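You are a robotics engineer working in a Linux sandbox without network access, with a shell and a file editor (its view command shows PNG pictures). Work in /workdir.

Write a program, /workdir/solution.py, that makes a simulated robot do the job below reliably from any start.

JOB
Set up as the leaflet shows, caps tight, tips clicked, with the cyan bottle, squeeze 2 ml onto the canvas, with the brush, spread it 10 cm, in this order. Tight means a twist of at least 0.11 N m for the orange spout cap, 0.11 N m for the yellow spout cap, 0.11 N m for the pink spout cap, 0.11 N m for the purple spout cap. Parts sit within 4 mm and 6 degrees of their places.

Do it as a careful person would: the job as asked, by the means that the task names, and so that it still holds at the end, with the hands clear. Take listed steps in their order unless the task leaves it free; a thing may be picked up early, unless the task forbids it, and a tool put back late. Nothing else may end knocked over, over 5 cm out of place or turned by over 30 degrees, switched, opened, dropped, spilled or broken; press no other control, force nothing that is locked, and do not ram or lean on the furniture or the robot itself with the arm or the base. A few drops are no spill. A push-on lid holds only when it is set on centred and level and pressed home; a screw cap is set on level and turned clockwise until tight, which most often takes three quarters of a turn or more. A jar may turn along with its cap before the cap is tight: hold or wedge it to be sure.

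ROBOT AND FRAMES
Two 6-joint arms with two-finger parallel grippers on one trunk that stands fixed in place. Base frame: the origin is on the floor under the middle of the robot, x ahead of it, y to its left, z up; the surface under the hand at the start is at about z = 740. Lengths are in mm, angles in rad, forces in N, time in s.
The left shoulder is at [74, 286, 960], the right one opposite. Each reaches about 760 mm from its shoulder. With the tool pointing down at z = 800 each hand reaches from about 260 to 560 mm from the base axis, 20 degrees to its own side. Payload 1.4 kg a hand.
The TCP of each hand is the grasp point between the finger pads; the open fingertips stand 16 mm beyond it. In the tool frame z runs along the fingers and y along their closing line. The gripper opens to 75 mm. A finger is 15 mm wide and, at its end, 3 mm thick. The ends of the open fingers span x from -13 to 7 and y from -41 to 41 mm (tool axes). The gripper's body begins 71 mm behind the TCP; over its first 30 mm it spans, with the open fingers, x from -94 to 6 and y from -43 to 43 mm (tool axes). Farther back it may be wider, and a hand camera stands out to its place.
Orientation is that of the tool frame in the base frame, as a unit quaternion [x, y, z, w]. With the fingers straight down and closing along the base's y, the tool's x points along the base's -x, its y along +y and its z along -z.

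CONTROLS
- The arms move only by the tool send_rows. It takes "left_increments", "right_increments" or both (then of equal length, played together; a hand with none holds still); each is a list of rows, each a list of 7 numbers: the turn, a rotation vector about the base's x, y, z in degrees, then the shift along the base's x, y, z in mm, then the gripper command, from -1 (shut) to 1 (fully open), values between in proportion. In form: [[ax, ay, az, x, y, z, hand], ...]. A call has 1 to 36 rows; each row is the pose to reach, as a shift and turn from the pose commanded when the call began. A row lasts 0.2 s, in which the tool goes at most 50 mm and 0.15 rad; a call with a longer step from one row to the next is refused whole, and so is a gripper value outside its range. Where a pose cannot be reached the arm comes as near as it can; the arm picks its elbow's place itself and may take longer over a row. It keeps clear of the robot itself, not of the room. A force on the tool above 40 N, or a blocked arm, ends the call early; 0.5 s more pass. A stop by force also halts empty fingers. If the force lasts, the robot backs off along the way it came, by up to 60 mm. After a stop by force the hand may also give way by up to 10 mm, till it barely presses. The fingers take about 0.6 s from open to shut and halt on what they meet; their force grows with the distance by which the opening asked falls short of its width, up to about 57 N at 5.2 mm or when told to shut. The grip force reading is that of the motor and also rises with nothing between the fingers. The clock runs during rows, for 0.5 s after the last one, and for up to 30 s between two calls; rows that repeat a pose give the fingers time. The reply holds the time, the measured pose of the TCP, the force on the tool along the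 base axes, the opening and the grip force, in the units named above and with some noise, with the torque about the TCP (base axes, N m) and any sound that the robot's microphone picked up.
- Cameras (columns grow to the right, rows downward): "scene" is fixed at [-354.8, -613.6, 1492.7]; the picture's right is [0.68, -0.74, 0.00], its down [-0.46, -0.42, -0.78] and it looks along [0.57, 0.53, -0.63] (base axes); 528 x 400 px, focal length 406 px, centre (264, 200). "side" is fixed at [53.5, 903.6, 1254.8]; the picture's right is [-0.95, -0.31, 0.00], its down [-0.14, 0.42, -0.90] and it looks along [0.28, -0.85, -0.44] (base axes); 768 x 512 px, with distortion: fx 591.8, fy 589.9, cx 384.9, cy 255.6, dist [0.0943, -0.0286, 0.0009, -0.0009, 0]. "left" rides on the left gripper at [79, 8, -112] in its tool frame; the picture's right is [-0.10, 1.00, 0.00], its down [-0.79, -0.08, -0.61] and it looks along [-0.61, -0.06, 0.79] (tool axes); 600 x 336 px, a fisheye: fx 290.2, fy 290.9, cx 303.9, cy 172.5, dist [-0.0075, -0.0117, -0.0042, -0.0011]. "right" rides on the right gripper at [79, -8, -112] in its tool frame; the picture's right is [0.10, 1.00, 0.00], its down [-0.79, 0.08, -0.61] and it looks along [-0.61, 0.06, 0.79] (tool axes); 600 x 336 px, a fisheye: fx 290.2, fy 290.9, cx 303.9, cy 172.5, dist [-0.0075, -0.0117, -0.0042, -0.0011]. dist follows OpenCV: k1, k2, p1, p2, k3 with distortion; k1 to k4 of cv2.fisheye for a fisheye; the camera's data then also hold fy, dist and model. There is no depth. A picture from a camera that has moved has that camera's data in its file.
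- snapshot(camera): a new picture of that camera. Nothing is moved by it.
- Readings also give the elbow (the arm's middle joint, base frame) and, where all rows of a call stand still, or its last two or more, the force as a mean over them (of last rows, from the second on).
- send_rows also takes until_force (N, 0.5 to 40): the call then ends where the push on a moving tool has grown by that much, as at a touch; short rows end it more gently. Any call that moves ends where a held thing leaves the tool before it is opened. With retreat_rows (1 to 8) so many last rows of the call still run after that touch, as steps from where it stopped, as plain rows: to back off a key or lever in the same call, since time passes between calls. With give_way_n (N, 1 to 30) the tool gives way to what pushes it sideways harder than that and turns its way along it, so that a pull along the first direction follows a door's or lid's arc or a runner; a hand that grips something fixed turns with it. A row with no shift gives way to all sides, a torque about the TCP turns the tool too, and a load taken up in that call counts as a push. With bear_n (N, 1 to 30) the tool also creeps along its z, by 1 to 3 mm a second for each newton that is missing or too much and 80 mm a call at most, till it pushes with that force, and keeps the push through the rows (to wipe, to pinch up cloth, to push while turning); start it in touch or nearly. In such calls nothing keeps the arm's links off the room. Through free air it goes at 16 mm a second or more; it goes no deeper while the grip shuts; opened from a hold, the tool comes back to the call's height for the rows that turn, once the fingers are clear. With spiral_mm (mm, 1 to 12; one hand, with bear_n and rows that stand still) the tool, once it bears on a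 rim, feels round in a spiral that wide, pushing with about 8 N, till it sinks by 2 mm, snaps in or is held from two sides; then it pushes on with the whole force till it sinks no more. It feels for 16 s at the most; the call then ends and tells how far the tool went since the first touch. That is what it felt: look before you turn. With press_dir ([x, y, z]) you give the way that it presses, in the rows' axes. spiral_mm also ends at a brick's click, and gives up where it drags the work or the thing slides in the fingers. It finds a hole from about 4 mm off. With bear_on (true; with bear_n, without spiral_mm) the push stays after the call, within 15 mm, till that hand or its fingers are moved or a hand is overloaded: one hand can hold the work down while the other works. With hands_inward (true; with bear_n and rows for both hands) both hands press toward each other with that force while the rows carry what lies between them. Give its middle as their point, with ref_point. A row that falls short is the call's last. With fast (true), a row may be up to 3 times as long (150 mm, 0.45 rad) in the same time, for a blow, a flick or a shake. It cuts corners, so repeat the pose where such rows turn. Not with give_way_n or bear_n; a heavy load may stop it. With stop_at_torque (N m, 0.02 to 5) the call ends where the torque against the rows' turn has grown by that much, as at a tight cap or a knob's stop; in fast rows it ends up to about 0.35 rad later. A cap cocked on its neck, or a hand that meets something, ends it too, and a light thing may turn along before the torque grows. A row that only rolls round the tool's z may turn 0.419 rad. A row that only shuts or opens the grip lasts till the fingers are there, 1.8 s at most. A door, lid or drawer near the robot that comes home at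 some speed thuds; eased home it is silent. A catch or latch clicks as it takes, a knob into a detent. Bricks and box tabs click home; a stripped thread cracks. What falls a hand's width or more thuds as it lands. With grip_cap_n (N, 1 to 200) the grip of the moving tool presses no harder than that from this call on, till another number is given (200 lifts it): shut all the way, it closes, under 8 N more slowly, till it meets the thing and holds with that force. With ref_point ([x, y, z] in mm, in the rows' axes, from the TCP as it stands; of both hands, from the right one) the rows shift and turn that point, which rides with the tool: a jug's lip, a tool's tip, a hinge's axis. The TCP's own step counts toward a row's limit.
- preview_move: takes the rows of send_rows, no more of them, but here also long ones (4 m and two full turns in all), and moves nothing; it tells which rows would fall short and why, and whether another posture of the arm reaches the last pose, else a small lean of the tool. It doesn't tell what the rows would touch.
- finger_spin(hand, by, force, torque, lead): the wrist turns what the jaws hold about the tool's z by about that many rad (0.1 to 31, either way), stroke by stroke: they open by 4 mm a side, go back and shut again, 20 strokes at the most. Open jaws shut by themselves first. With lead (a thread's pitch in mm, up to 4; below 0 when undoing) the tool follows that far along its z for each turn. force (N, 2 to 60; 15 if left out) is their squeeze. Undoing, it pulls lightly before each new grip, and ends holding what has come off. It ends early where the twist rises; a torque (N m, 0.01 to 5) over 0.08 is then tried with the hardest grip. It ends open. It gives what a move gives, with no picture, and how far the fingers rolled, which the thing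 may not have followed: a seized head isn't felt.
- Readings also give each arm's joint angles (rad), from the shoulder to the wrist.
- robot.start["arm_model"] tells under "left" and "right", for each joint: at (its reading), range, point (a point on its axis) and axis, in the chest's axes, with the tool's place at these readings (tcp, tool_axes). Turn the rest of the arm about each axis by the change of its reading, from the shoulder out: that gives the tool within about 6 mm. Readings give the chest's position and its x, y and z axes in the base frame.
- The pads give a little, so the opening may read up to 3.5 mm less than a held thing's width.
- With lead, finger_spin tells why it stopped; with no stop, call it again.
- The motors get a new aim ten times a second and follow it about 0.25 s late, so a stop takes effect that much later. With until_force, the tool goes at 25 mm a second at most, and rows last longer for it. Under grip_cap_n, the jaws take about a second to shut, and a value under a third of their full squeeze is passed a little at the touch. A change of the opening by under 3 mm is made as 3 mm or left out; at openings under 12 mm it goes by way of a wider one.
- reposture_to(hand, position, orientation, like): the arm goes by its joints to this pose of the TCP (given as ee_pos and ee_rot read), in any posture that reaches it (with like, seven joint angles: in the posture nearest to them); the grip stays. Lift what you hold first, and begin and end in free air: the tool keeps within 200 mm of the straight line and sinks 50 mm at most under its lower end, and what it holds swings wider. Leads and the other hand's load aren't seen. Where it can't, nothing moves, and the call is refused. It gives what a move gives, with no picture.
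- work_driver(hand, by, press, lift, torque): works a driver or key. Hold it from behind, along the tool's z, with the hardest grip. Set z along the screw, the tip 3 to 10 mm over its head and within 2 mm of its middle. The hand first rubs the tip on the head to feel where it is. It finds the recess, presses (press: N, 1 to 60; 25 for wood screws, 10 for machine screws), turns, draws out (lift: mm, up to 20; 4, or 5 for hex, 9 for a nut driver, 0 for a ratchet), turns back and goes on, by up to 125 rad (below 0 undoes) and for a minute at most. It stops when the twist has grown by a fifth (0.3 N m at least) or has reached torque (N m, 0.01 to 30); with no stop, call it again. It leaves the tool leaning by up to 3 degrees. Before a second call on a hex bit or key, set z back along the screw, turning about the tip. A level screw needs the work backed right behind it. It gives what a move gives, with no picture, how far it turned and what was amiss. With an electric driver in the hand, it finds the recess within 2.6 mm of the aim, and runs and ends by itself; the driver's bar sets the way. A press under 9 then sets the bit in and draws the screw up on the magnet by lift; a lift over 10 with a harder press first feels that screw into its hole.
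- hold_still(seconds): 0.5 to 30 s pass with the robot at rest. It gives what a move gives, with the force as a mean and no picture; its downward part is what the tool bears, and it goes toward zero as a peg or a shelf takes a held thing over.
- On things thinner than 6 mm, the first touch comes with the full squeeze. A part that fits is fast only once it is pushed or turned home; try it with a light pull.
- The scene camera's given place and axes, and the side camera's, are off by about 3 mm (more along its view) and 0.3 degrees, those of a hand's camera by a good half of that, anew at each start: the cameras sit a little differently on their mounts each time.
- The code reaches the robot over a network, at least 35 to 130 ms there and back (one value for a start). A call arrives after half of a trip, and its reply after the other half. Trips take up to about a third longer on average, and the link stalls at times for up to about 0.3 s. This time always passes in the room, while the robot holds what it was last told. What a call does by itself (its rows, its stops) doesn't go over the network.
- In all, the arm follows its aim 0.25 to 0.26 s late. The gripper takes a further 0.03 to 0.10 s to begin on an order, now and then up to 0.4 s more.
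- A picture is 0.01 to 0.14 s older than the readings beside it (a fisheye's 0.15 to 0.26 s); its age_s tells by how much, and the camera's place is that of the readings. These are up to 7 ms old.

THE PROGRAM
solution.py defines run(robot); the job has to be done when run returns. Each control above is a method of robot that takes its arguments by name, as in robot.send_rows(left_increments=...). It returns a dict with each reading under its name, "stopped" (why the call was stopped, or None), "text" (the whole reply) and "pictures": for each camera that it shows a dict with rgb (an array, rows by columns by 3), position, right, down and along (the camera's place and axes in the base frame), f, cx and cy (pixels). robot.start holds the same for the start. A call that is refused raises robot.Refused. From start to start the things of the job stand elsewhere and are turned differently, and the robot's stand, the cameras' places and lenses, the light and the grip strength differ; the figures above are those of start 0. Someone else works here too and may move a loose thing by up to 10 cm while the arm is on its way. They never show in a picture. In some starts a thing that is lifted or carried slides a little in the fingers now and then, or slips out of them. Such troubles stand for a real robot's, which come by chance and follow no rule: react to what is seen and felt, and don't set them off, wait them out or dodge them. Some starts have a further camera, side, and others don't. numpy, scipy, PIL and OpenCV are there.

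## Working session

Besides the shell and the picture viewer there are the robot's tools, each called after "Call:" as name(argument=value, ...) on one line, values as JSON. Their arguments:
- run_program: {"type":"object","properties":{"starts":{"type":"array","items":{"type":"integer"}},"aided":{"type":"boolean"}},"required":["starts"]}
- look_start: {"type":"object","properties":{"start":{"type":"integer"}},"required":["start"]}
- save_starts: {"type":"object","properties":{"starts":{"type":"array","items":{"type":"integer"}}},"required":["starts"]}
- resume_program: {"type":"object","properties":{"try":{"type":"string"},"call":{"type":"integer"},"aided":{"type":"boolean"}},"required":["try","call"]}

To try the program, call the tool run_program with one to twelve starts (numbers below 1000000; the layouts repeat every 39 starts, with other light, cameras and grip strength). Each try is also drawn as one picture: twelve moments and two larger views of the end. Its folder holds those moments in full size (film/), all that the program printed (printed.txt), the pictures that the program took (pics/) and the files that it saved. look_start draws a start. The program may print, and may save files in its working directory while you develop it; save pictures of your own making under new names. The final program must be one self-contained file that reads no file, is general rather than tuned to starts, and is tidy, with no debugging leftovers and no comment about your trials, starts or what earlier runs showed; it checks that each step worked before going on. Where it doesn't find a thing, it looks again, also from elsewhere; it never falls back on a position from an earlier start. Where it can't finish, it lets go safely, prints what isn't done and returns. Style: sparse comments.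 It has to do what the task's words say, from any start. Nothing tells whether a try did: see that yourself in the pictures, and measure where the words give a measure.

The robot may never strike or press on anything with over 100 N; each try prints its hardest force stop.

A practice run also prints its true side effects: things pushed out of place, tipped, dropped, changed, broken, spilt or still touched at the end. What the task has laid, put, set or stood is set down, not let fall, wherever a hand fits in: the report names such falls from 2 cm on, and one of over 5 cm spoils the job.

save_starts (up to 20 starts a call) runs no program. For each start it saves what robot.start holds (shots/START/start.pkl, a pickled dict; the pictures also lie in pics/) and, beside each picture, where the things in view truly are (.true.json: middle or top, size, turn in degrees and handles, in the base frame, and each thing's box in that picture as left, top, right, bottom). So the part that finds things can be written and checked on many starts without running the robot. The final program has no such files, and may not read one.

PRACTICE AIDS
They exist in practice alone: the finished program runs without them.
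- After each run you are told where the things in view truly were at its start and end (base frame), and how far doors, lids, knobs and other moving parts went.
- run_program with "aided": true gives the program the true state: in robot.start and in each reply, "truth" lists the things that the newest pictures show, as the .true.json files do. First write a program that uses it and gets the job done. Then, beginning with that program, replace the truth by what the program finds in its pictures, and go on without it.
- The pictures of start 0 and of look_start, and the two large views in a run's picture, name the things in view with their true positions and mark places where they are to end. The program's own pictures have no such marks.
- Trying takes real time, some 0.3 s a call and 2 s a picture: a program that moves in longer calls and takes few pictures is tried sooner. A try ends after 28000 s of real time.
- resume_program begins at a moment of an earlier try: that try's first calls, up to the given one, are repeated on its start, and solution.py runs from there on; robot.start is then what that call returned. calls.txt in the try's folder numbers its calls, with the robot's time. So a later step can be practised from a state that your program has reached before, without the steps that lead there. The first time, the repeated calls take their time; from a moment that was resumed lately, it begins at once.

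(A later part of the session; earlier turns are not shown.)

View /tmp/m1.png

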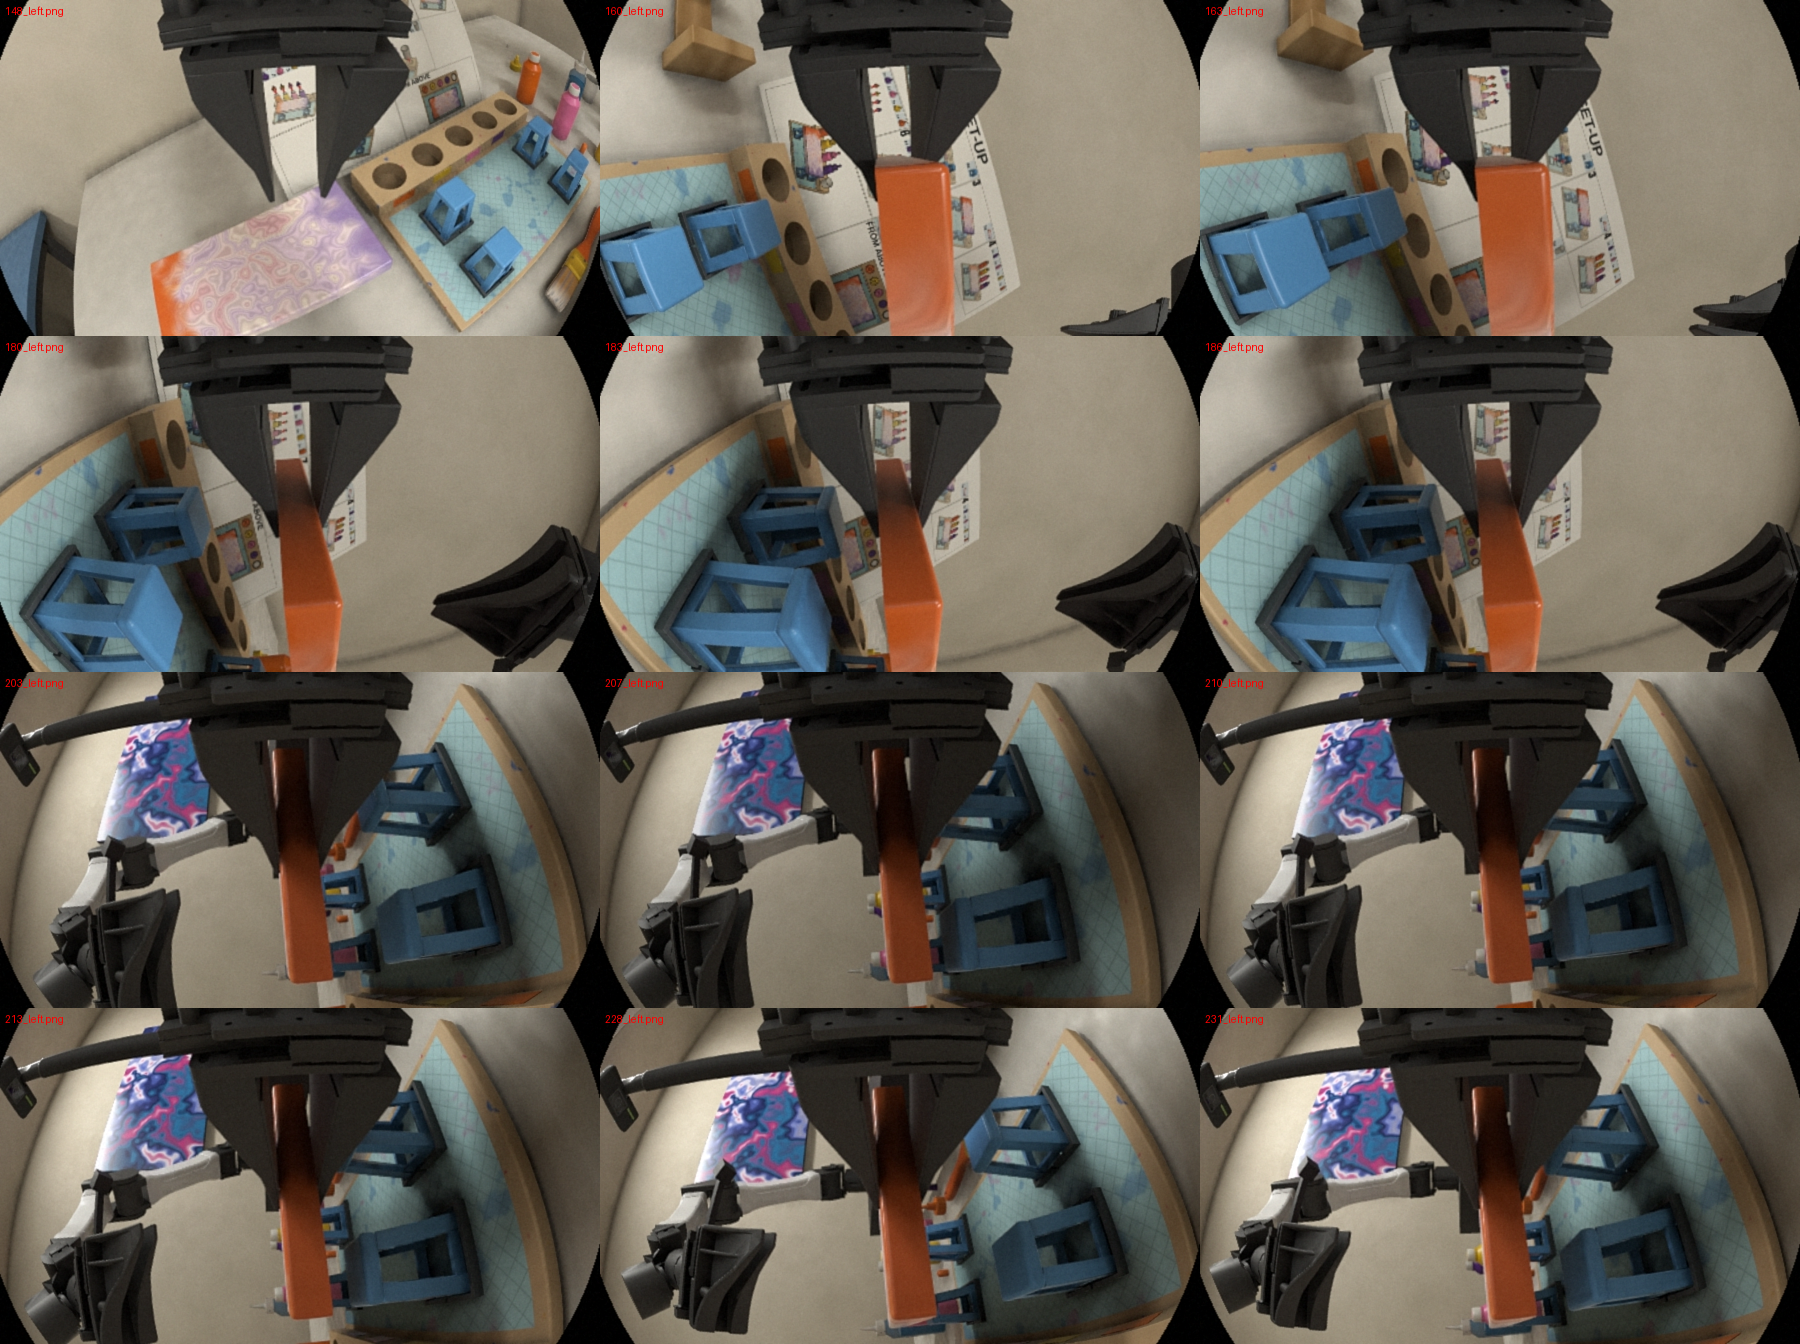

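View /tmp/m2.png

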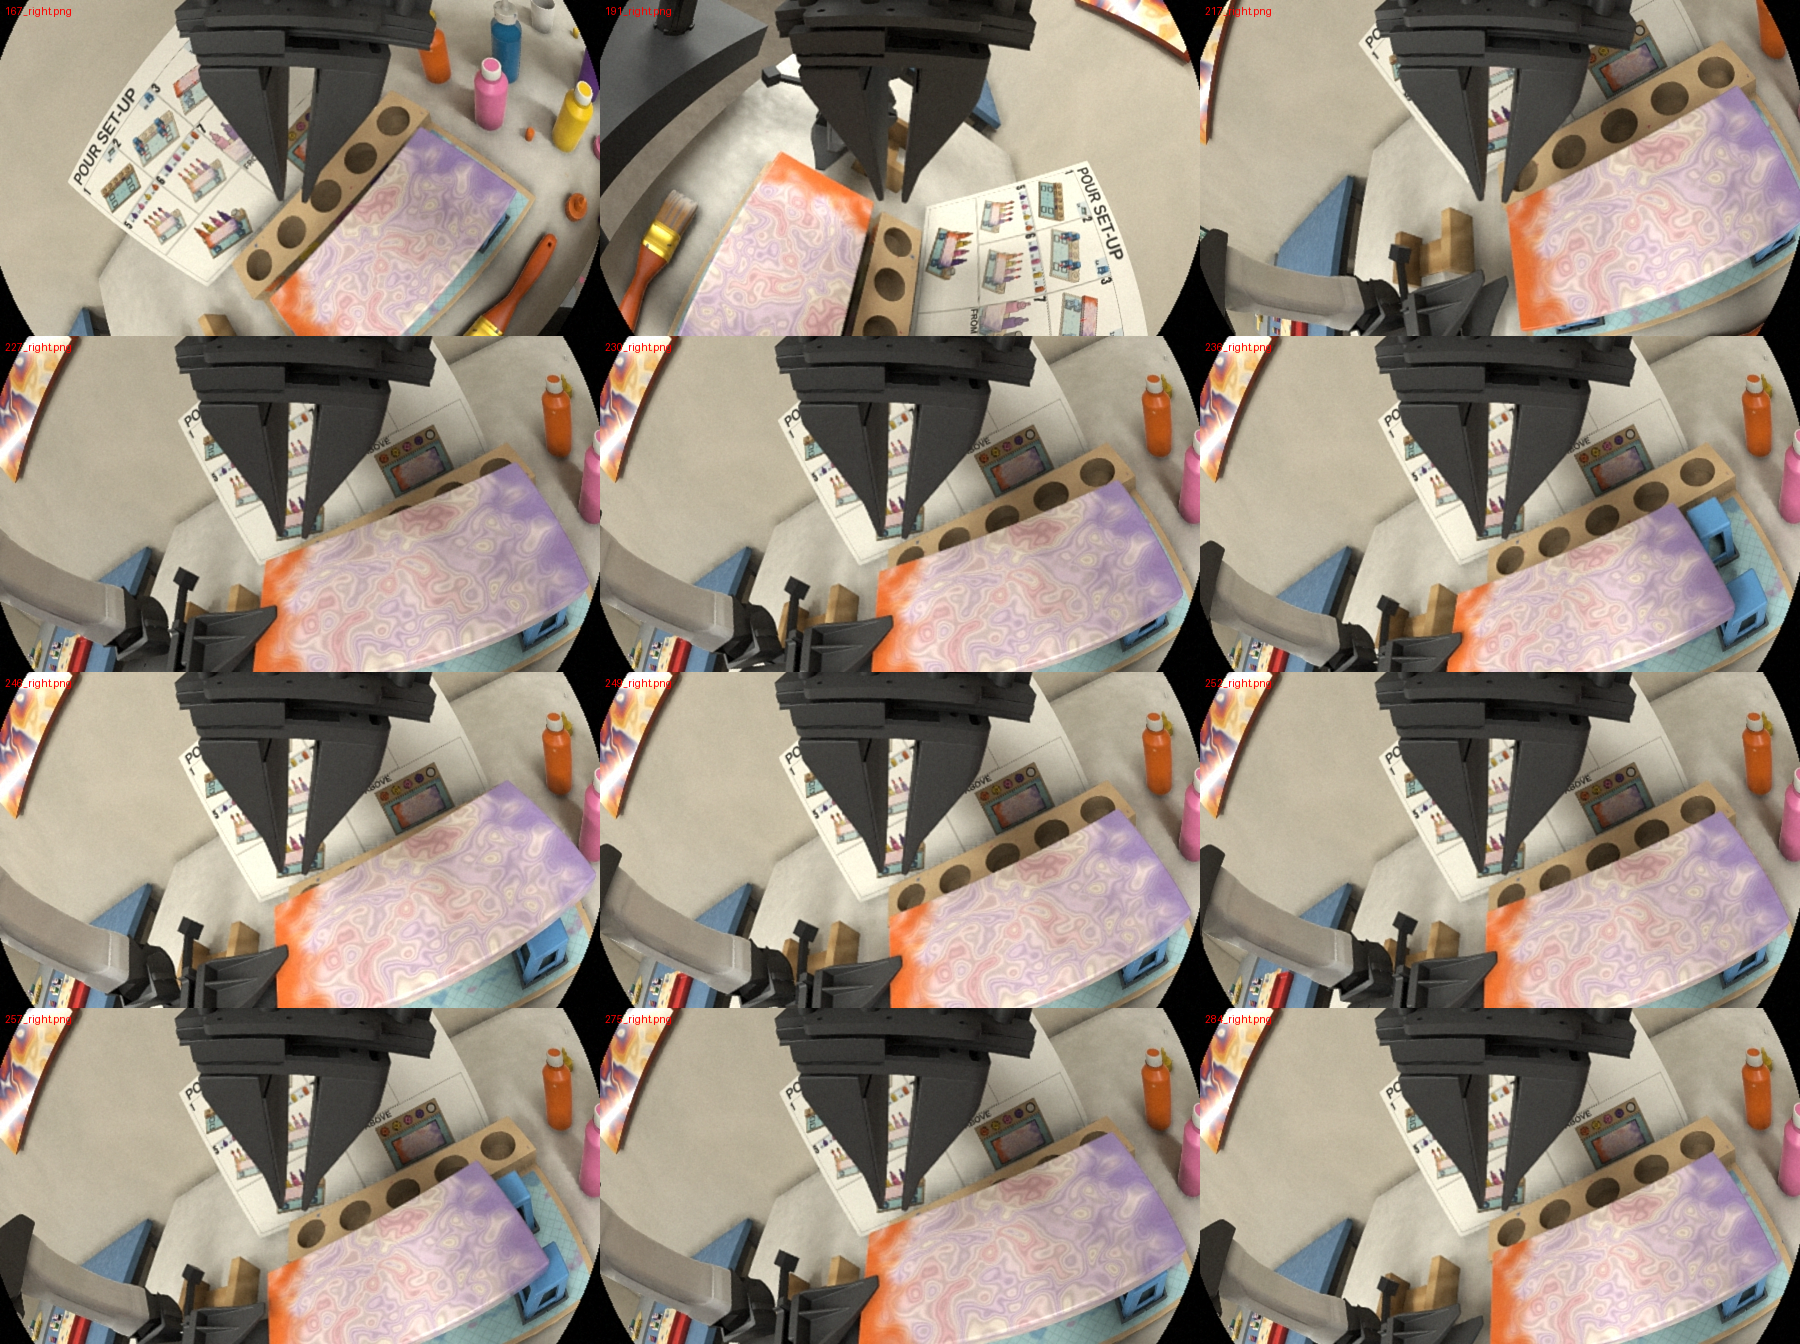

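```bash
cd /workdir/runs; for d in 03[4-9]_* 04[01]_*; do [ -f $d/log.txt ] || continue; s=${d##*start}; echo "== $d L$((s%39))"; grep -E "canvas hold|PLACED canvas|touched" $d/log.txt | sed -E 's/ +/ /g' | cut -c1-110 | awk '/canvas hold/{h=$0} /touched/{t=$0} /PLACED/{print "   " h " | " $0}' ; done 2>/dev/null | cut -c1-190 | head -190
```

```text
== 034_start43 L4
   [147 t343 c79] canvas hold [ -8. 122.] -65.00 -1.00 3.00 3.00 9.63 | [173 t389 c82] PLACED canvas [ 0.43 1.69 0. 0. 0. -0.27] [478.94 43.99]
   [147 t343 c79] canvas hold [ -8. 122.] -65.00 -1.00 3.00 3.00 9.63 | [619 t1526 c149] PLACED canvas [-1.29 1.19 0. 0. 0. 0.01] [478.57 44.22]
   [147 t343 c79] canvas hold [ -8. 122.] -65.00 -1.00 3.00 3.00 9.63 | [659 t1610 c152] PLACED canvas [-0.62 2.91 0. 0. 0. -0.04] [478.66 44.06]
   [147 t343 c79] canvas hold [ -8. 122.] -65.00 -1.00 3.00 3.00 9.63 | [692 t1687 c157] PLACED canvas [-0.03 3.68 0. 0. 0. 0.22] [478.66 44.06]
   [147 t343 c79] canvas hold [ -8. 122.] -65.00 -1.00 3.00 3.00 9.63 | [693 t1687 c157] PLACED canvas [-0.25 2.34 0. 0. 0. -0. ] [478.66 44.06]
== 034_start46 L7
   [132 t305 c81] canvas hold [-60. 48.] 30.00 1.00 20.00 7.00 23.50 | [156 t358 c85] PLACED canvas [-0.81 -0.92 0. 0. 0. 0.16] [471.12 6.24]
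   [132 t305 c81] canvas hold [-60. 48.] 30.00 1.00 20.00 7.00 23.50 | [576 t1458 c143] PLACED canvas [-1.17 -1.92 0. 0. 0. 0.03] [469.68 6.14]
   [132 t305 c81] canvas hold [-60. 48.] 30.00 1.00 20.00 7.00 23.50 | [611 t1532 c147] PLACED canvas [-1.48 -0.12 0. 0. 0. 0.33] [470.21 5.45]
   [132 t305 c81] canvas hold [-60. 48.] 30.00 1.00 20.00 7.00 23.50 | [644 t1608 c150] PLACED canvas [-1.72 -0.19 0. 0. 0. 0.23] [470.21 5.45]
== 034_start47 L8
   [105 t247 c72] canvas hold [-60. 16.] 25.00 1.00 16.00 3.00 14.26 | [128 t295 c75] PLACED canvas [-0.42 0.77 0. 0. 0. -0.24] [518.63 100.5 ]
   [105 t247 c72] canvas hold [-60. 16.] 25.00 1.00 16.00 3.00 14.26 | [661 t1639 c154] PLACED canvas [ 0.08 2.01 0. 0. 0. -0.28] [518.58 100.49]
   [105 t247 c72] canvas hold [-60. 16.] 25.00 1.00 16.00 3.00 14.26 | [701 t1725 c159] PLACED canvas [0.08 1.18 0. 0. 0. 0.08] [518.36 100.15]
   [105 t247 c72] canvas hold [-60. 16.] 25.00 1.00 16.00 3.00 14.26 | [735 t1811 c163] PLACED canvas [ 0.54 2.37 0. 0. 0. -0.2 ] [518.93 100.2 ]
== 034_start48 L9
   [121 t288 c81] canvas hold [ 8. 122.] -40.00 -1.00 0.00 13.00 19.72 | [141 t333 c83] PLACED canvas [-1.86 -1.26 0. 0. 0. 1.57] [480.75 -1.86]
   [121 t288 c81] canvas hold [ 8. 122.] -40.00 -1.00 0.00 13.00 19.72 | [550 t1388 c144] PLACED canvas [-1.2 -0.55 0. 0. 0. 1.62] [480.28 -1.23]
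   [121 t288 c81] canvas hold [ 8. 122.] -40.00 -1.00 0.00 13.00 19.72 | [584 t1462 c148] PLACED canvas [-0.73 -1.17 0. 0. 0. 1.59] [480.28 -1.23]
   [121 t288 c81] canvas hold [ 8. 122.] -40.00 -1.00 0.00 13.00 19.72 | [616 t1531 c152] PLACED canvas [-1.43 -2.43 0. 0. 0. 1.65] [480.84 -1.4 ]
== 034_start50 L11
   [111 t271 c79] canvas hold [ 8. 122.] -40.00 -1.00 7.00 16.00 27.59 | [131 t318 c82] PLACED canvas [-2.33 -1.1 0. 0. 0. 1.5 ] [433.55 49.27]
   [111 t271 c79] canvas hold [ 8. 122.] -40.00 -1.00 7.00 16.00 27.59 | [553 t1397 c149] PLACED canvas [-2.31 -0.99 0. 0. 0. 1.89] [433.5 49.59]
   [111 t271 c79] canvas hold [ 8. 122.] -40.00 -1.00 7.00 16.00 27.59 | [588 t1485 c153] PLACED canvas [-2.66 -0.24 0. 0. 0. 1.63] [433.15 49.16]
   [111 t271 c79] canvas hold [ 8. 122.] -40.00 -1.00 7.00 16.00 27.59 | [613 t1545 c157] PLACED canvas [-3.02 -1.36 0. 0. 0. 1.67] [433.23 49.03]
== 034_start51 L12
   [111 t271 c79] canvas hold [-60. -32.] 30.00 1.00 16.00 10.00 22.40 | [136 t329 c82] PLACED canvas [ 0.56 -0.89 0. 0. 0. -1.33] [474.54 52.64]
   [111 t271 c79] canvas hold [-60. -32.] 30.00 1.00 16.00 10.00 22.40 | [541 t1417 c142] PLACED canvas [-0.39 1.16 0. 0. 0. -1.16] [474.17 51.64]
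   [111 t271 c79] canvas hold [-60. -32.] 30.00 1.00 16.00 10.00 22.40 | [575 t1492 c146] PLACED canvas [-0.6 0.73 0. 0. 0. -1.14] [474.56 51.94]
   [111 t271 c79] canvas hold [-60. -32.] 30.00 1.00 16.00 10.00 22.40 | [607 t1574 c150] PLACED canvas [-0.06 2.77 0. 0. 0. -1.27] [474.9 52.15]
== 035_start39 L0
   [106 t252 c64] canvas hold [ 8. 122.] -50.00 -1.00 13.00 20.00 28.16 | [130 t304 c66] PLACED canvas [-4.8 1.5 0. 0. 0. 0.58] [371.52 -2.59]
   [130 t304 c67] canvas hold [ 0. 122.] -75.00 -1.00 10.00 10.00 16.42 | [153 t345 c69] PLACED canvas [2.72 0.35 0. 0. 0. 1.03] [371.49 -2.63]
   [130 t304 c67] canvas hold [ 0. 122.] -75.00 -1.00 10.00 10.00 16.42 | [549 t1304 c107] PLACED canvas [ 2.43 -0.9 0. 0. 0. 1.01] [371.42 -2.75]
   [130 t304 c67] canvas hold [ 0. 122.] -75.00 -1.00 10.00 10.00 16.42 | [584 t1385 c111] PLACED canvas [ 1.93 -0.63 0. 0. 0. 0.88] [371.77 -3. ]
   [130 t304 c67] canvas hold [ 0. 122.] -75.00 -1.00 10.00 10.00 16.42 | [610 t1454 c114] PLACED canvas [ 2.1 -0.79 0. 0. 0. 1. ] [371.61 -2.85]
== 035_start40 L1
   [122 t282 c58] canvas hold [-60. 16.] 30.00 1.00 16.00 7.00 19.27 | [142 t327 c60] PLACED canvas [-0.23 -1.47 0. 0. 0. -0.28] [483.61 49.26]
   [122 t282 c58] canvas hold [-60. 16.] 30.00 1.00 16.00 7.00 19.27 | [571 t1421 c101] PLACED canvas [-0.38 0.64 0. 0. 0. -0.06] [484.15 49.67]
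   [122 t282 c58] canvas hold [-60. 16.] 30.00 1.00 16.00 7.00 19.27 | [607 t1504 c106] PLACED canvas [-0.27 0.69 0. 0. 0. -0. ] [483.69 49.23]
   [122 t282 c58] canvas hold [-60. 16.] 30.00 1.00 16.00 7.00 19.27 | [633 t1572 c110] PLACED canvas [ 0.13 1.24 0. 0. 0. -0.19] [483.68 49.04]
== 035_start41 L2
   [121 t289 c59] canvas hold [-60. -16.] 25.00 1.00 16.00 0.00 11.97 | [147 t341 c61] PLACED canvas [ 0.52 -0.48 0. 0. 0. 0.05] [524.94 97.91]
   [121 t289 c59] canvas hold [-60. -16.] 25.00 1.00 16.00 0.00 11.97 | [699 t1739 c126] PLACED canvas [ 0.46 -0.26 0. 0. 0. 0.1 ] [525.18 98.27]
   [121 t289 c59] canvas hold [-60. -16.] 25.00 1.00 16.00 0.00 11.97 | [739 t1829 c132] PLACED canvas [ 0.4 -0.12 0. 0. 0. 0.21] [525.27 97.34]
   [121 t289 c59] canvas hold [-60. -16.] 25.00 1.00 16.00 0.00 11.97 | [767 t1907 c137] PLACED canvas [ 1.03 -0.14 0. 0. 0. 0.29] [525.08 97.64]
== 035_start42 L3
   [105 t247 c56] canvas hold [ 8. 122.] -35.00 -1.00 0.00 13.00 19.67 | [125 t290 c58] PLACED canvas [-0.95 -0.86 0. 0. 0. 2.01] [480.54 45.44]
   [105 t247 c56] canvas hold [ 8. 122.] -35.00 -1.00 0.00 13.00 19.67 | [576 t1418 c103] PLACED canvas [-1.49 -0.39 0. 0. 0. 2.42] [479.52 44.64]
   [105 t247 c56] canvas hold [ 8. 122.] -35.00 -1.00 0.00 13.00 19.67 | [611 t1497 c108] PLACED canvas [-1.54 0.53 0. 0. 0. 2.39] [480.11 44.9 ]
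   [105 t247 c56] canvas hold [ 8. 122.] -35.00 -1.00 0.00 13.00 19.67 | [638 t1569 c112] PLACED canvas [-1.61 0.04 0. 0. 0. 2.1 ] [480.88 44.04]
== 035_start44 L5
   [104 t241 c60] canvas hold [-60. -16.] 20.00 1.00 16.00 0.00 13.48 | [123 t281 c61] PLACED canvas [ 0.16 0.34 0. 0. 0. -0.13] [527.09 48.32]
   [104 t241 c60] canvas hold [-60. -16.] 20.00 1.00 16.00 0.00 13.48 | [583 t1486 c102] PLACED canvas [0.1 0.58 0. 0. 0. 0.12] [526.71 48.69]
   [104 t241 c60] canvas hold [-60. -16.] 20.00 1.00 16.00 0.00 13.48 | [623 t1573 c108] PLACED canvas [0.13 0.66 0. 0. 0. 0.09] [526.93 48.64]
   [104 t241 c60] canvas hold [-60. -16.] 20.00 1.00 16.00 0.00 13.48 | [651 t1648 c111] PLACED canvas [-0.01 0.78 0. 0. 0. 0.17] [526.91 48.6 ]
== 035_start45 L6
   [115 t267 c61] canvas hold [ -8. 122.] -50.00 -1.00 13.00 16.00 25.98 | [139 t319 c63] PLACED canvas [-3.33 -0.53 0. 0. 0. 0.88] [424.11 0.02]
   [139 t319 c64] canvas hold [ 0. 122.] -70.00 -1.00 7.00 7.00 15.58 | [159 t352 c65] PLACED canvas [1.73 1.36 0. 0. 0. 0.66] [423.91 0.26]
   [139 t319 c64] canvas hold [ 0. 122.] -70.00 -1.00 7.00 7.00 15.58 | [563 t1346 c103] PLACED canvas [1.63 1.98 0. 0. 0. 0.8 ] [424.49 -0.11]
   [139 t319 c64] canvas hold [ 0. 122.] -70.00 -1.00 7.00 7.00 15.58 | [598 t1428 c106] PLACED canvas [1.45 2.32 0. 0. 0. 0.85] [424.23 -0.34]
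   [139 t319 c64] canvas hold [ 0. 122.] -70.00 -1.00 7.00 7.00 15.58 | [626 t1505 c109] PLACED canvas [1.43 2.18 0. 0. 0. 0.92] [424.16 -0.26]
== 035_start49 L10
   [123 t282 c58] canvas hold [-60. 16.] 15.00 1.00 20.00 0.00 14.44 | [149 t334 c60] PLACED canvas [ 0.72 -0.84 0. 0. 0. -0.01] [518.87 4.84]
   [123 t282 c58] canvas hold [-60. 16.] 15.00 1.00 20.00 0.00 14.44 | [590 t1464 c99] PLACED canvas [ 0.26 -0.46 0. 0. 0. 0.22] [518.74 4.86]
   [123 t282 c58] canvas hold [-60. 16.] 15.00 1.00 20.00 0.00 14.44 | [625 t1542 c103] PLACED canvas [ 0.26 -0.44 0. 0. 0. 0.38] [518.77 4.89]
   [123 t282 c58] canvas hold [-60. 16.] 15.00 1.00 20.00 0.00 14.44 | [654 t1623 c107] PLACED canvas [0.59 0.7 0. 0. 0. 0.25] [518.73 5.02]
== 035_start50 L11
   [111 t266 c57] canvas hold [ 8. 122.] -40.00 -1.00 7.00 16.00 27.40 | [131 t313 c59] PLACED canvas [-3.07 -1.66 0. 0. 0. 1.4 ] [433.8 49.07]
   [131 t313 c60] canvas hold [ 0. 122.] -65.00 -1.00 5.00 5.00 11.61 | [151 t349 c61] PLACED canvas [1.82 2.35 0. 0. 0. 0.57] [433.7 49.23]
   [131 t313 c60] canvas hold [ 0. 122.] -65.00 -1.00 5.00 5.00 11.61 | [620 t1501 c110] PLACED canvas [2.02 2.96 0. 0. 0. 0.87] [433.05 49.74]
   [620 t1501 c111] canvas hold [ -8. 122.] -65.00 -1.00 5.00 5.00 11.98 | [643 t1547 c114] PLACED canvas [-1.85 0.53 0. 0. 0. 0.5 ] [433.37 49.16]
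   [620 t1501 c111] canvas hold [ -8. 122.] -65.00 -1.00 5.00 5.00 11.98 | [677 t1626 c119] PLACED canvas [-1.74 1.44 0. 0. 0. 0.62] [433.45 48.97]
   [620 t1501 c111] canvas hold [ -8. 122.] -65.00 -1.00 5.00 5.00 11.98 | [705 t1712 c123] PLACED canvas [-1.72 1.12 0. 0. 0. 0.72] [433.46 49.23]
== 035_start52 L13
   [112 t267 c53] canvas hold [ 0. 122.] -45.00 -1.00 7.00 16.00 23.13 | [132 t313 c55] PLACED canvas [-2.37 -0.81 0. 0. 0. 1.41] [433.44 0.01]
   [112 t267 c53] canvas hold [ 0. 122.] -45.00 -1.00 7.00 16.00 23.13 | [494 t1245 c88] PLACED canvas [-2.02 1.13 0. 0. 0. 1.06] [432.12 -2.19]
   [112 t267 c53] canvas hold [ 0. 122.] -45.00 -1.00 7.00 16.00 23.13 | [534 t1335 c91] PLACED canvas [-2.95 -0.1 0. 0. 0. 1.55] [432.99 -0.3 ]
   [112 t267 c53] canvas hold [ 0. 122.] -45.00 -1.00 7.00 16.00 23.13 | [561 t1408 c93] PLACED canvas [-2.53 -0.99 0. 0. 0. 1.49] [433.01 -0.29]
== 035_start53 L14
   [104 t241 c61] canvas hold [ 8. 122.] -35.00 -1.00 0.00 10.00 17.01 | [124 t285 c63] PLACED canvas [-2.36 0.09 0. 0. 0. 1.16] [483.55 42.58]
   [104 t241 c61] canvas hold [ 8. 122.] -35.00 -1.00 0.00 10.00 17.01 | [563 t1408 c105] PLACED canvas [-2.17 0.28 0. 0. 0. 1.19] [483.33 43.02]
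   [104 t241 c61] canvas hold [ 8. 122.] -35.00 -1.00 0.00 10.00 17.01 | [603 t1500 c109] PLACED canvas [-2.24 0.7 0. 0. 0. 1.18] [483.15 42.73]
   [104 t241 c61] canvas hold [ 8. 122.] -35.00 -1.00 0.00 10.00 17.01 | [630 t1570 c112] PLACED canvas [-1.65 1.17 0. 0. 0. 0.95] [483.49 42.37]
== 036_start54 L15
   [112 t269 c63] canvas hold [ 8. 122.] -40.00 -1.00 7.00 20.00 28.24 | [133 t319 c64] PLACED canvas [-0.86 -2.61 0. 0. 0. 1.91] [385.11 49.43]
   [112 t269 c63] canvas hold [ 8. 122.] -40.00 -1.00 7.00 20.00 28.24 | [532 t1301 c113] PLACED canvas [-1.36 -1.45 0. 0. 0. 1.89] [385.42 49.4 ]
   [112 t269 c63] canvas hold [ 8. 122.] -40.00 -1.00 7.00 20.00 28.24 | [580 t1397 c118] PLACED canvas [-1.35 -1.36 0. 0. 0. 1.93] [385.28 49.15]
   [112 t269 c63] canvas hold [ 8. 122.] -40.00 -1.00 7.00 20.00 28.24 | [583 t1403 c118] PLACED canvas [-1.42 -1.34 0. 0. 0. 1.89] [385.31 49.2 ]
   [112 t269 c63] canvas hold [ 8. 122.] -40.00 -1.00 7.00 20.00 28.24 | [610 t1482 c122] PLACED canvas [-1.4 -2.07 0. 0. 0. 1.97] [385.54 49.37]
== 036_start55 L16
   [110 t254 c61] canvas hold [ 8. 122.] -35.00 -1.00 10.00 20.00 28.15 | [130 t301 c62] PLACED canvas [-3.36 -6.27 0. 0. 0. 1.36] [413.24 106.37]
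   [130 t301 c62] canvas hold [ 8. 122.] -55.00 -1.00 10.00 7.00 15.75 | [152 t334 c64] PLACED canvas [0.87 3.85 0. 0. 0. 0.01] [413.14 106.25]
   [152 t334 c65] canvas hold [ 8. 122.] -55.00 -1.00 7.00 7.00 16.60 | [170 t361 c67] PLACED canvas [0.07 1.94 0. 0. 0. 0.46] [413.16 106.18]
   [152 t334 c65] canvas hold [ 8. 122.] -55.00 -1.00 7.00 7.00 16.60 | [572 t1312 c115] PLACED canvas [-0.05 2.12 0. 0. 0. 0.65] [413.45 106.39]
   [152 t334 c65] canvas hold [ 8. 122.] -55.00 -1.00 7.00 7.00 16.60 | [613 t1404 c120] PLACED canvas [-0.02 2.4 0. 0. 0. 0.63] [413.33 105.83]
   [152 t334 c65] canvas hold [ 8. 122.] -55.00 -1.00 7.00 7.00 16.60 | [640 t1476 c123] PLACED canvas [-0.29 2.46 0. 0. 0. 0.63] [413.75 106.32]
== 036_start56 L17
   [110 t262 c62] canvas hold [-60. 32.] 20.00 1.00 13.00 0.00 9.10 | [130 t304 c63] PLACED canvas [0.6 0.15 0. 0. 0. 0.06] [536.44 -5.81]
   [110 t262 c62] canvas hold [-60. 32.] 20.00 1.00 13.00 0.00 9.10 | [899 t2086 c185] PLACED canvas [ 0.08 -0.97 0. 0. 0. 0.47] [536.18 -6.16]
   [110 t262 c62] canvas hold [-60. 32.] 20.00 1.00 13.00 0.00 9.10 | [934 t2168 c188] PLACED canvas [-0.17 -0.7 0. 0. 0. 0.57] [536.07 -5.97]
   [110 t262 c62] canvas hold [-60. 32.] 20.00 1.00 13.00 0.00 9.10 | [961 t2239 c190] PLACED canvas [ 0.68 -1.03 0. 0. 0. 0.42] [535.86 -5.94]
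== 036_start57 L18
   [111 t257 c65] canvas hold [ 8. 122.] -45.00 -1.00 10.00 20.00 28.99 | [135 t307 c67] PLACED canvas [-1.11 -2.96 0. 0. 0. 1.42] [381.93 6.01]
   [135 t307 c67] canvas hold [ 0. 122.] -70.00 -1.00 10.00 7.00 17.78 | [155 t342 c69] PLACED canvas [0.43 3.84 0. 0. 0. 0.83] [381.78 6.08]
   [155 t342 c69] canvas hold [ -8. 122.] -70.00 -1.00 10.00 10.00 16.67 | [175 t377 c71] PLACED canvas [-0.46 0.22 0. 0. 0. 0.84] [381.64 6.06]
   [155 t342 c69] canvas hold [ -8. 122.] -70.00 -1.00 10.00 10.00 16.67 | [573 t1334 c123] PLACED canvas [-0.3 -0.24 0. 0. 0. 1.2 ] [381.28 7.32]
   [155 t342 c69] canvas hold [ -8. 122.] -70.00 -1.00 10.00 10.00 16.67 | [608 t1418 c127] PLACED canvas [-0.76 0.89 0. 0. 0. 0.88] [381.44 6.91]
   [155 t342 c69] canvas hold [ -8. 122.] -70.00 -1.00 10.00 10.00 16.67 | [635 t1492 c131] PLACED canvas [-0.56 0.77 0. 0. 0. 0.97] [381.54 6.76]
== 036_start58 L19
   [135 t301 c64] canvas hold [ 8. 122.] -45.00 -1.00 5.00 13.00 21.59 | [155 t345 c66] PLACED canvas [-1.58 1.02 0. 0. 0. 1.29] [479.83 4.67]
== 036_start59 L20
   [105 t239 c57] canvas hold [ 8. 122.] -35.00 -1.00 0.00 13.00 21.07 | [128 t285 c58] PLACED canvas [-1.93 -0.89 0. 0. 0. 1.94] [472.03 94.41]
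   [105 t239 c57] canvas hold [ 8. 122.] -35.00 -1.00 0.00 13.00 21.07 | [546 t1352 c113] PLACED canvas [-12.89 3.14 0. 0. 0. -2.32] [471.46 94. ]
   [546 t1352 c114] canvas hold [ 0. 122.] -60.00 -1.00 3.00 3.00 10.75 | [566 t1394 c116] PLACED canvas [-1.16 1.14 0. 0. 0. 0.36] [471.46 94. ]
   [546 t1352 c114] canvas hold [ 0. 122.] -60.00 -1.00 3.00 3.00 10.75 | [600 t1477 c120] PLACED canvas [-2.13 0.85 0. 0. 0. 0.37] [471.51 93.77]
   [546 t1352 c114] canvas hold [ 0. 122.] -60.00 -1.00 3.00 3.00 10.75 | [627 t1556 c124] PLACED canvas [-1.54 0.78 0. 0. 0. 0.67] [471.87 94.63]
== 036_start60 L21
   [111 t253 c57] canvas hold [ 0. 122.] -35.00 -1.00 5.00 16.00 23.20 | [131 t299 c59] PLACED canvas [-4.7 -2.24 0. 0. 0. 1.04] [430.12 92.43]
   [131 t299 c59] canvas hold [ 0. 122.] -60.00 -1.00 5.00 5.00 12.77 | [149 t326 c61] PLACED canvas [2.28 2.11 0. 0. 0. 0.47] [430.16 92.51]
   [149 t326 c62] canvas hold [ 0. 122.] -60.00 -1.00 5.00 5.00 10.86 | [169 t361 c64] PLACED canvas [0.62 0.84 0. 0. 0. 0.25] [430.16 92.48]
   [149 t326 c62] canvas hold [ 0. 122.] -60.00 -1.00 5.00 5.00 10.86 | [615 t1465 c121] PLACED canvas [0.6 1.71 0. 0. 0. 0.35] [429.7 92.6]
   [149 t326 c62] canvas hold [ 0. 122.] -60.00 -1.00 5.00 5.00 10.86 | [663 t1556 c126] PLACED canvas [0.71 1.59 0. 0. 0. 0.44] [429.79 92.43]
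   [149 t326 c62] canvas hold [ 0. 122.] -60.00 -1.00 5.00 5.00 10.86 | [666 t1563 c127] PLACED canvas [0.73 1.67 0. 0. 0. 0.43] [429.84 92.47]
   [149 t326 c62] canvas hold [ 0. 122.] -60.00 -1.00 5.00 5.00 10.86 | [694 t1647 c131] PLACED canvas [0.74 1.68 0. 0. 0. 0.49] [429.92 92.67]
== 036_start61 L22
   [106 t243 c59] canvas hold [ 0. 122.] -45.00 -1.00 16.00 20.00 30.88 | [133 t297 c61] PLACED canvas [-3.27 -0.62 0. 0. 0. 1.92] [376.73 50.11]
   [133 t297 c62] canvas hold [ 0. 122.] -65.00 -1.00 10.00 7.00 16.05 | [154 t328 c64] PLACED canvas [1.76 1.69 0. 0. 0. 0.64] [376.69 50.13]
   [133 t297 c62] canvas hold [ 0. 122.] -65.00 -1.00 10.00 7.00 16.05 | [589 t1376 c124] PLACED canvas [1.44 2.43 0. 0. 0. 0.74] [376.56 49.25]
   [133 t297 c62] canvas hold [ 0. 122.] -65.00 -1.00 10.00 7.00 16.05 | [629 t1458 c128] PLACED canvas [1.43 3.01 0. 0. 0. 0.7 ] [376.81 49.59]
   [133 t297 c62] canvas hold [ 0. 122.] -65.00 -1.00 10.00 7.00 16.05 | [656 t1533 c132] PLACED canvas [1.21 2.31 0. 0. 0. 0.78] [376.74 49.74]
== 036_start62 L23
   [106 t246 c58] canvas hold [-60. -16.] 15.00 1.00 16.00 0.00 13.30 | [126 t289 c59] PLACED canvas [ 0.1 -0.53 0. 0. 0. -0.28] [518.85 -49.1 ]
   [106 t246 c58] canvas hold [-60. -16.] 15.00 1.00 16.00 0.00 13.30 | [577 t1471 c113] PLACED canvas [ 0.83 0.43 0. 0. 0. -0.28] [518.45 -48.92]
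   [106 t246 c58] canvas hold [-60. -16.] 15.00 1.00 16.00 0.00 13.30 | [614 t1549 c118] PLACED canvas [ 0.49 0.4 0. 0. 0. -0.12] [518.28 -48.47]
   [106 t246 c58] canvas hold [-60. -16.] 15.00 1.00 16.00 0.00 13.30 | [641 t1621 c122] PLACED canvas [ 1.04 0.75 0. 0. 0. -0.31] [518.7 -48.47]
== 036_start63 L24
   [115 t270 c55] canvas hold [-60. 0.] 20.00 1.00 16.00 0.00 15.58 | [135 t313 c56] PLACED canvas [ 1.03 -1.05 0. 0. 0. 0.14] [525.67 45.52]
   [115 t270 c55] canvas hold [-60. 0.] 20.00 1.00 16.00 0.00 15.58 | [571 t1493 c109] PLACED canvas [ 0.89 -0.2 0. 0. 0. 0.16] [525.69 45.55]
   [115 t270 c55] canvas hold [-60. 0.] 20.00 1.00 16.00 0.00 15.58 | [607 t1576 c113] PLACED canvas [ 0.74 -0.3 0. 0. 0. 0.27] [525.54 45.27]
   [115 t270 c55] canvas hold [-60. 0.] 20.00 1.00 16.00 0.00 15.58 | [635 t1650 c117] PLACED canvas [0.35 0.52 0. 0. 0. 0.24] [525.45 45.3 ]
== 036_start64 L25
   [106 t251 c58] canvas hold [-60. 0.] 15.00 1.00 20.00 0.00 14.61 | [132 t300 c60] PLACED canvas [-1.15 0.68 0. 0. 0. 0.04] [518.43 4.72]
== 036_start65 L26
   [106 t247 c58] canvas hold [ 8. 122.] -35.00 -1.00 10.00 16.00 24.24 | [126 t294 c60] PLACED canvas [-2.41 -1.17 0. 0. 0. 1.53] [422.89 104.92]
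   [106 t247 c58] canvas hold [ 8. 122.] -35.00 -1.00 10.00 16.00 24.24 | [565 t1396 c118] PLACED canvas [-2.76 -0.77 0. 0. 0. 2.01] [422.94 105.28]
   [106 t247 c58] canvas hold [ 8. 122.] -35.00 -1.00 10.00 16.00 24.24 | [587 t1454 c120] PLACED canvas [-3.22 -0.13 0. 0. 0. 1.77] [422.89 105.45]
   [106 t247 c58] canvas hold [ 8. 122.] -35.00 -1.00 10.00 16.00 24.24 | [595 t1472 c122] PLACED canvas [-3.06 0.18 0. 0. 0. 1.81] [422.78 105.21]
   [106 t247 c58] canvas hold [ 8. 122.] -35.00 -1.00 10.00 16.00 24.24 | [656 t1620 c130] PLACED canvas [-3.23 -0.05 0. 0. 0. 1.72] [422.82 104.61]
   [106 t247 c58] canvas hold [ 8. 122.] -35.00 -1.00 10.00 16.00 24.24 | [682 t1698 c134] PLACED canvas [-3.3 -0.18 0. 0. 0. 1.86] [422.94 104.77]
== 037_start66 L27
   [128 t286 c53] canvas hold [ 8. 122.] -35.00 -1.00 7.00 28.00 36.24 | [154 t340 c56] PLACED canvas [ 18.07 -20.46 0. 0. 0. 7.47] [366.62 97.57]
   [154 t340 c57] canvas hold [ 0. 122.] -70.00 -1.00 10.00 7.00 17.02 | [180 t391 c60] PLACED canvas [-9.38 9.77 0. 0. 0. 0.35] [366.64 97.51]
   [180 t391 c60] canvas hold [ 8. 122.] -80.00 1.00 3.00 3.00 11.85 | [204 t438 c63] PLACED canvas [0.53 2.41 0. 0. 0. 0.88] [366.56 97.39]
   [180 t391 c60] canvas hold [ 8. 122.] -80.00 1.00 3.00 3.00 11.85 | [629 t1515 c127] PLACED canvas [0.41 2.89 0. 0. 0. 1.02] [366.74 97.15]
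   [180 t391 c60] canvas hold [ 8. 122.] -80.00 1.00 3.00 3.00 11.85 | [672 t1605 c133] PLACED canvas [1.14 2.52 0. 0. 0. 0.96] [366.06 97.15]
   [180 t391 c60] canvas hold [ 8. 122.] -80.00 1.00 3.00 3.00 11.85 | [699 t1685 c136] PLACED canvas [1.17 3.1 0. 0. 0. 0.98] [366.06 97.15]
== 037_start67 L28
   [105 t236 c39] canvas hold [ 8. 122.] -35.00 -1.00 0.00 10.00 19.61 | [125 t281 c41] PLACED canvas [-2.01 -1.06 0. 0. 0. 0.9 ] [485.2 94.25]
   [105 t236 c39] canvas hold [ 8. 122.] -35.00 -1.00 0.00 10.00 19.61 | [622 t1545 c116] PLACED canvas [-2.96 -0.62 0. 0. 0. 0.84] [485.93 94.56]
   [105 t236 c39] canvas hold [ 8. 122.] -35.00 -1.00 0.00 10.00 19.61 | [653 t1625 c120] PLACED canvas [-0.15 -0.48 0. 0. 0. 0.32] [485.03 94.78]
   [105 t236 c39] canvas hold [ 8. 122.] -35.00 -1.00 0.00 10.00 19.61 | [755 t1861 c146] PLACED canvas [-0.86 -0.13 0. 0. 0. 0.52] [485.26 94.01]
   [105 t236 c39] canvas hold [ 8. 122.] -35.00 -1.00 0.00 10.00 19.61 | [786 t1949 c150] PLACED canvas [-0.23 0.21 0. 0. 0. 0.66] [485.26 94.01]
== 037_start68 L29
   [111 t252 c40] canvas hold [-60. -16.] 30.00 1.00 13.00 7.00 16.95 | [137 t308 c43] PLACED canvas [-0.18 -1.25 0. 0. 0. 0.06] [486.59 48.65]
   [111 t252 c40] canvas hold [-60. -16.] 30.00 1.00 13.00 7.00 16.95 | [617 t1502 c113] PLACED canvas [-0.58 -0.5 0. 0. 0. -0.04] [486.76 48.35]
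   [111 t252 c40] canvas hold [-60. -16.] 30.00 1.00 13.00 7.00 16.95 | [654 t1590 c117] PLACED canvas [-0.56 -0.32 0. 0. 0. 0.12] [486.76 48.35]
   [111 t252 c40] canvas hold [-60. -16.] 30.00 1.00 13.00 7.00 16.95 | [680 t1658 c120] PLACED canvas [-0.42 0.49 0. 0. 0. -0.05] [487.08 47.97]
== 037_start69 L30
   [105 t244 c39] canvas hold [-60. -16.] 15.00 1.00 16.00 0.00 11.67 | [125 t289 c41] PLACED canvas [-0.92 -0.43 0. 0. 0. -0.14] [532.92 0.62]
   [105 t244 c39] canvas hold [-60. -16.] 15.00 1.00 16.00 0.00 11.67 | [769 t1875 c142] PLACED canvas [-1.06 -0.46 0. 0. 0. -0.08] [532.96 0.65]
   [105 t244 c39] canvas hold [-60. -16.] 15.00 1.00 16.00 0.00 11.67 | [805 t1955 c147] PLACED canvas [-0.77 1.88 0. 0. 0. 0.01] [532.96 0.65]
   [105 t244 c39] canvas hold [-60. -16.] 15.00 1.00 16.00 0.00 11.67 | [834 t2034 c150] PLACED canvas [-1.1 -0.54 0. 0. 0. 0.07] [533.14 0.83]
== 037_start70 L31
   [109 t256 c44] canvas hold [-60. -16.] 30.00 1.00 16.00 7.00 18.92 | [131 t307 c46] PLACED canvas [-0.68 -0.32 0. 0. 0. -0.06] [483.51 53.28]
   [109 t256 c44] canvas hold [-60. -16.] 30.00 1.00 16.00 7.00 18.92 | [560 t1406 c106] PLACED canvas [-1.42 1.65 0. 0. 0. -0.12] [483.36 52.79]
   [109 t256 c44] canvas hold [-60. -16.] 30.00 1.00 16.00 7.00 18.92 | [596 t1486 c111] PLACED canvas [-1.09 1.12 0. 0. 0. -0.2 ] [482.92 53.39]
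   [109 t256 c44] canvas hold [-60. -16.] 30.00 1.00 16.00 7.00 18.92 | [622 t1555 c114] PLACED canvas [-0.76 0.43 0. 0. 0. -0.17] [482.7 53.86]
== 037_start71 L32
   [136 t305 c50] canvas hold [-60. -32.] 20.00 1.00 16.00 0.00 12.34 | [156 t350 c52] PLACED canvas [-0.75 -0.43 0. 0. 0. -0.08] [520.24 50.05]
   [136 t305 c50] canvas hold [-60. -32.] 20.00 1.00 16.00 0.00 12.34 | [654 t1670 c129] PLACED canvas [-0.75 0.69 0. 0. 0. 0.12] [519.89 50.07]
   [136 t305 c50] canvas hold [-60. -32.] 20.00 1.00 16.00 0.00 12.34 | [697 t1768 c135] PLACED canvas [-0.73 0.42 0. 0. 0. 0.08] [519.61 50.19]
   [136 t305 c50] canvas hold [-60. -32.] 20.00 1.00 16.00 0.00 12.34 | [725 t1844 c138] PLACED canvas [-0.59 0.23 0. 0. 0. 0. ] [519.61 50.19]
== 037_start72 L33
   [106 t255 c52] canvas hold [ 8. 122.] -50.00 -1.00 13.00 20.00 27.71 | [127 t304 c54] PLACED canvas [-2.57 -1.74 0. 0. 0. 1.96] [372.23 -2.04]
   [127 t304 c54] canvas hold [ 0. 122.] -75.00 -1.00 10.00 10.00 16.10 | [147 t340 c56] PLACED canvas [2.21 2.53 0. 0. 0. 1.01] [372. -1.96]
   [147 t340 c57] canvas hold [ 0. 122.] -75.00 -1.00 10.00 10.00 15.83 | [167 t376 c59] PLACED canvas [-0.39 -0.35 0. 0. 0. 1.08] [372.1 -1.88]
   [147 t340 c57] canvas hold [ 0. 122.] -75.00 -1.00 10.00 10.00 15.83 | [562 t1380 c113] PLACED canvas [-0.84 -1.16 0. 0. 0. 1.08] [372.06 -2.63]
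   [147 t340 c57] canvas hold [ 0. 122.] -75.00 -1.00 10.00 10.00 15.83 | [565 t1386 c115] PLACED canvas [-0.94 -0.92 0. 0. 0. 1.04] [372.21 -2.45]
```

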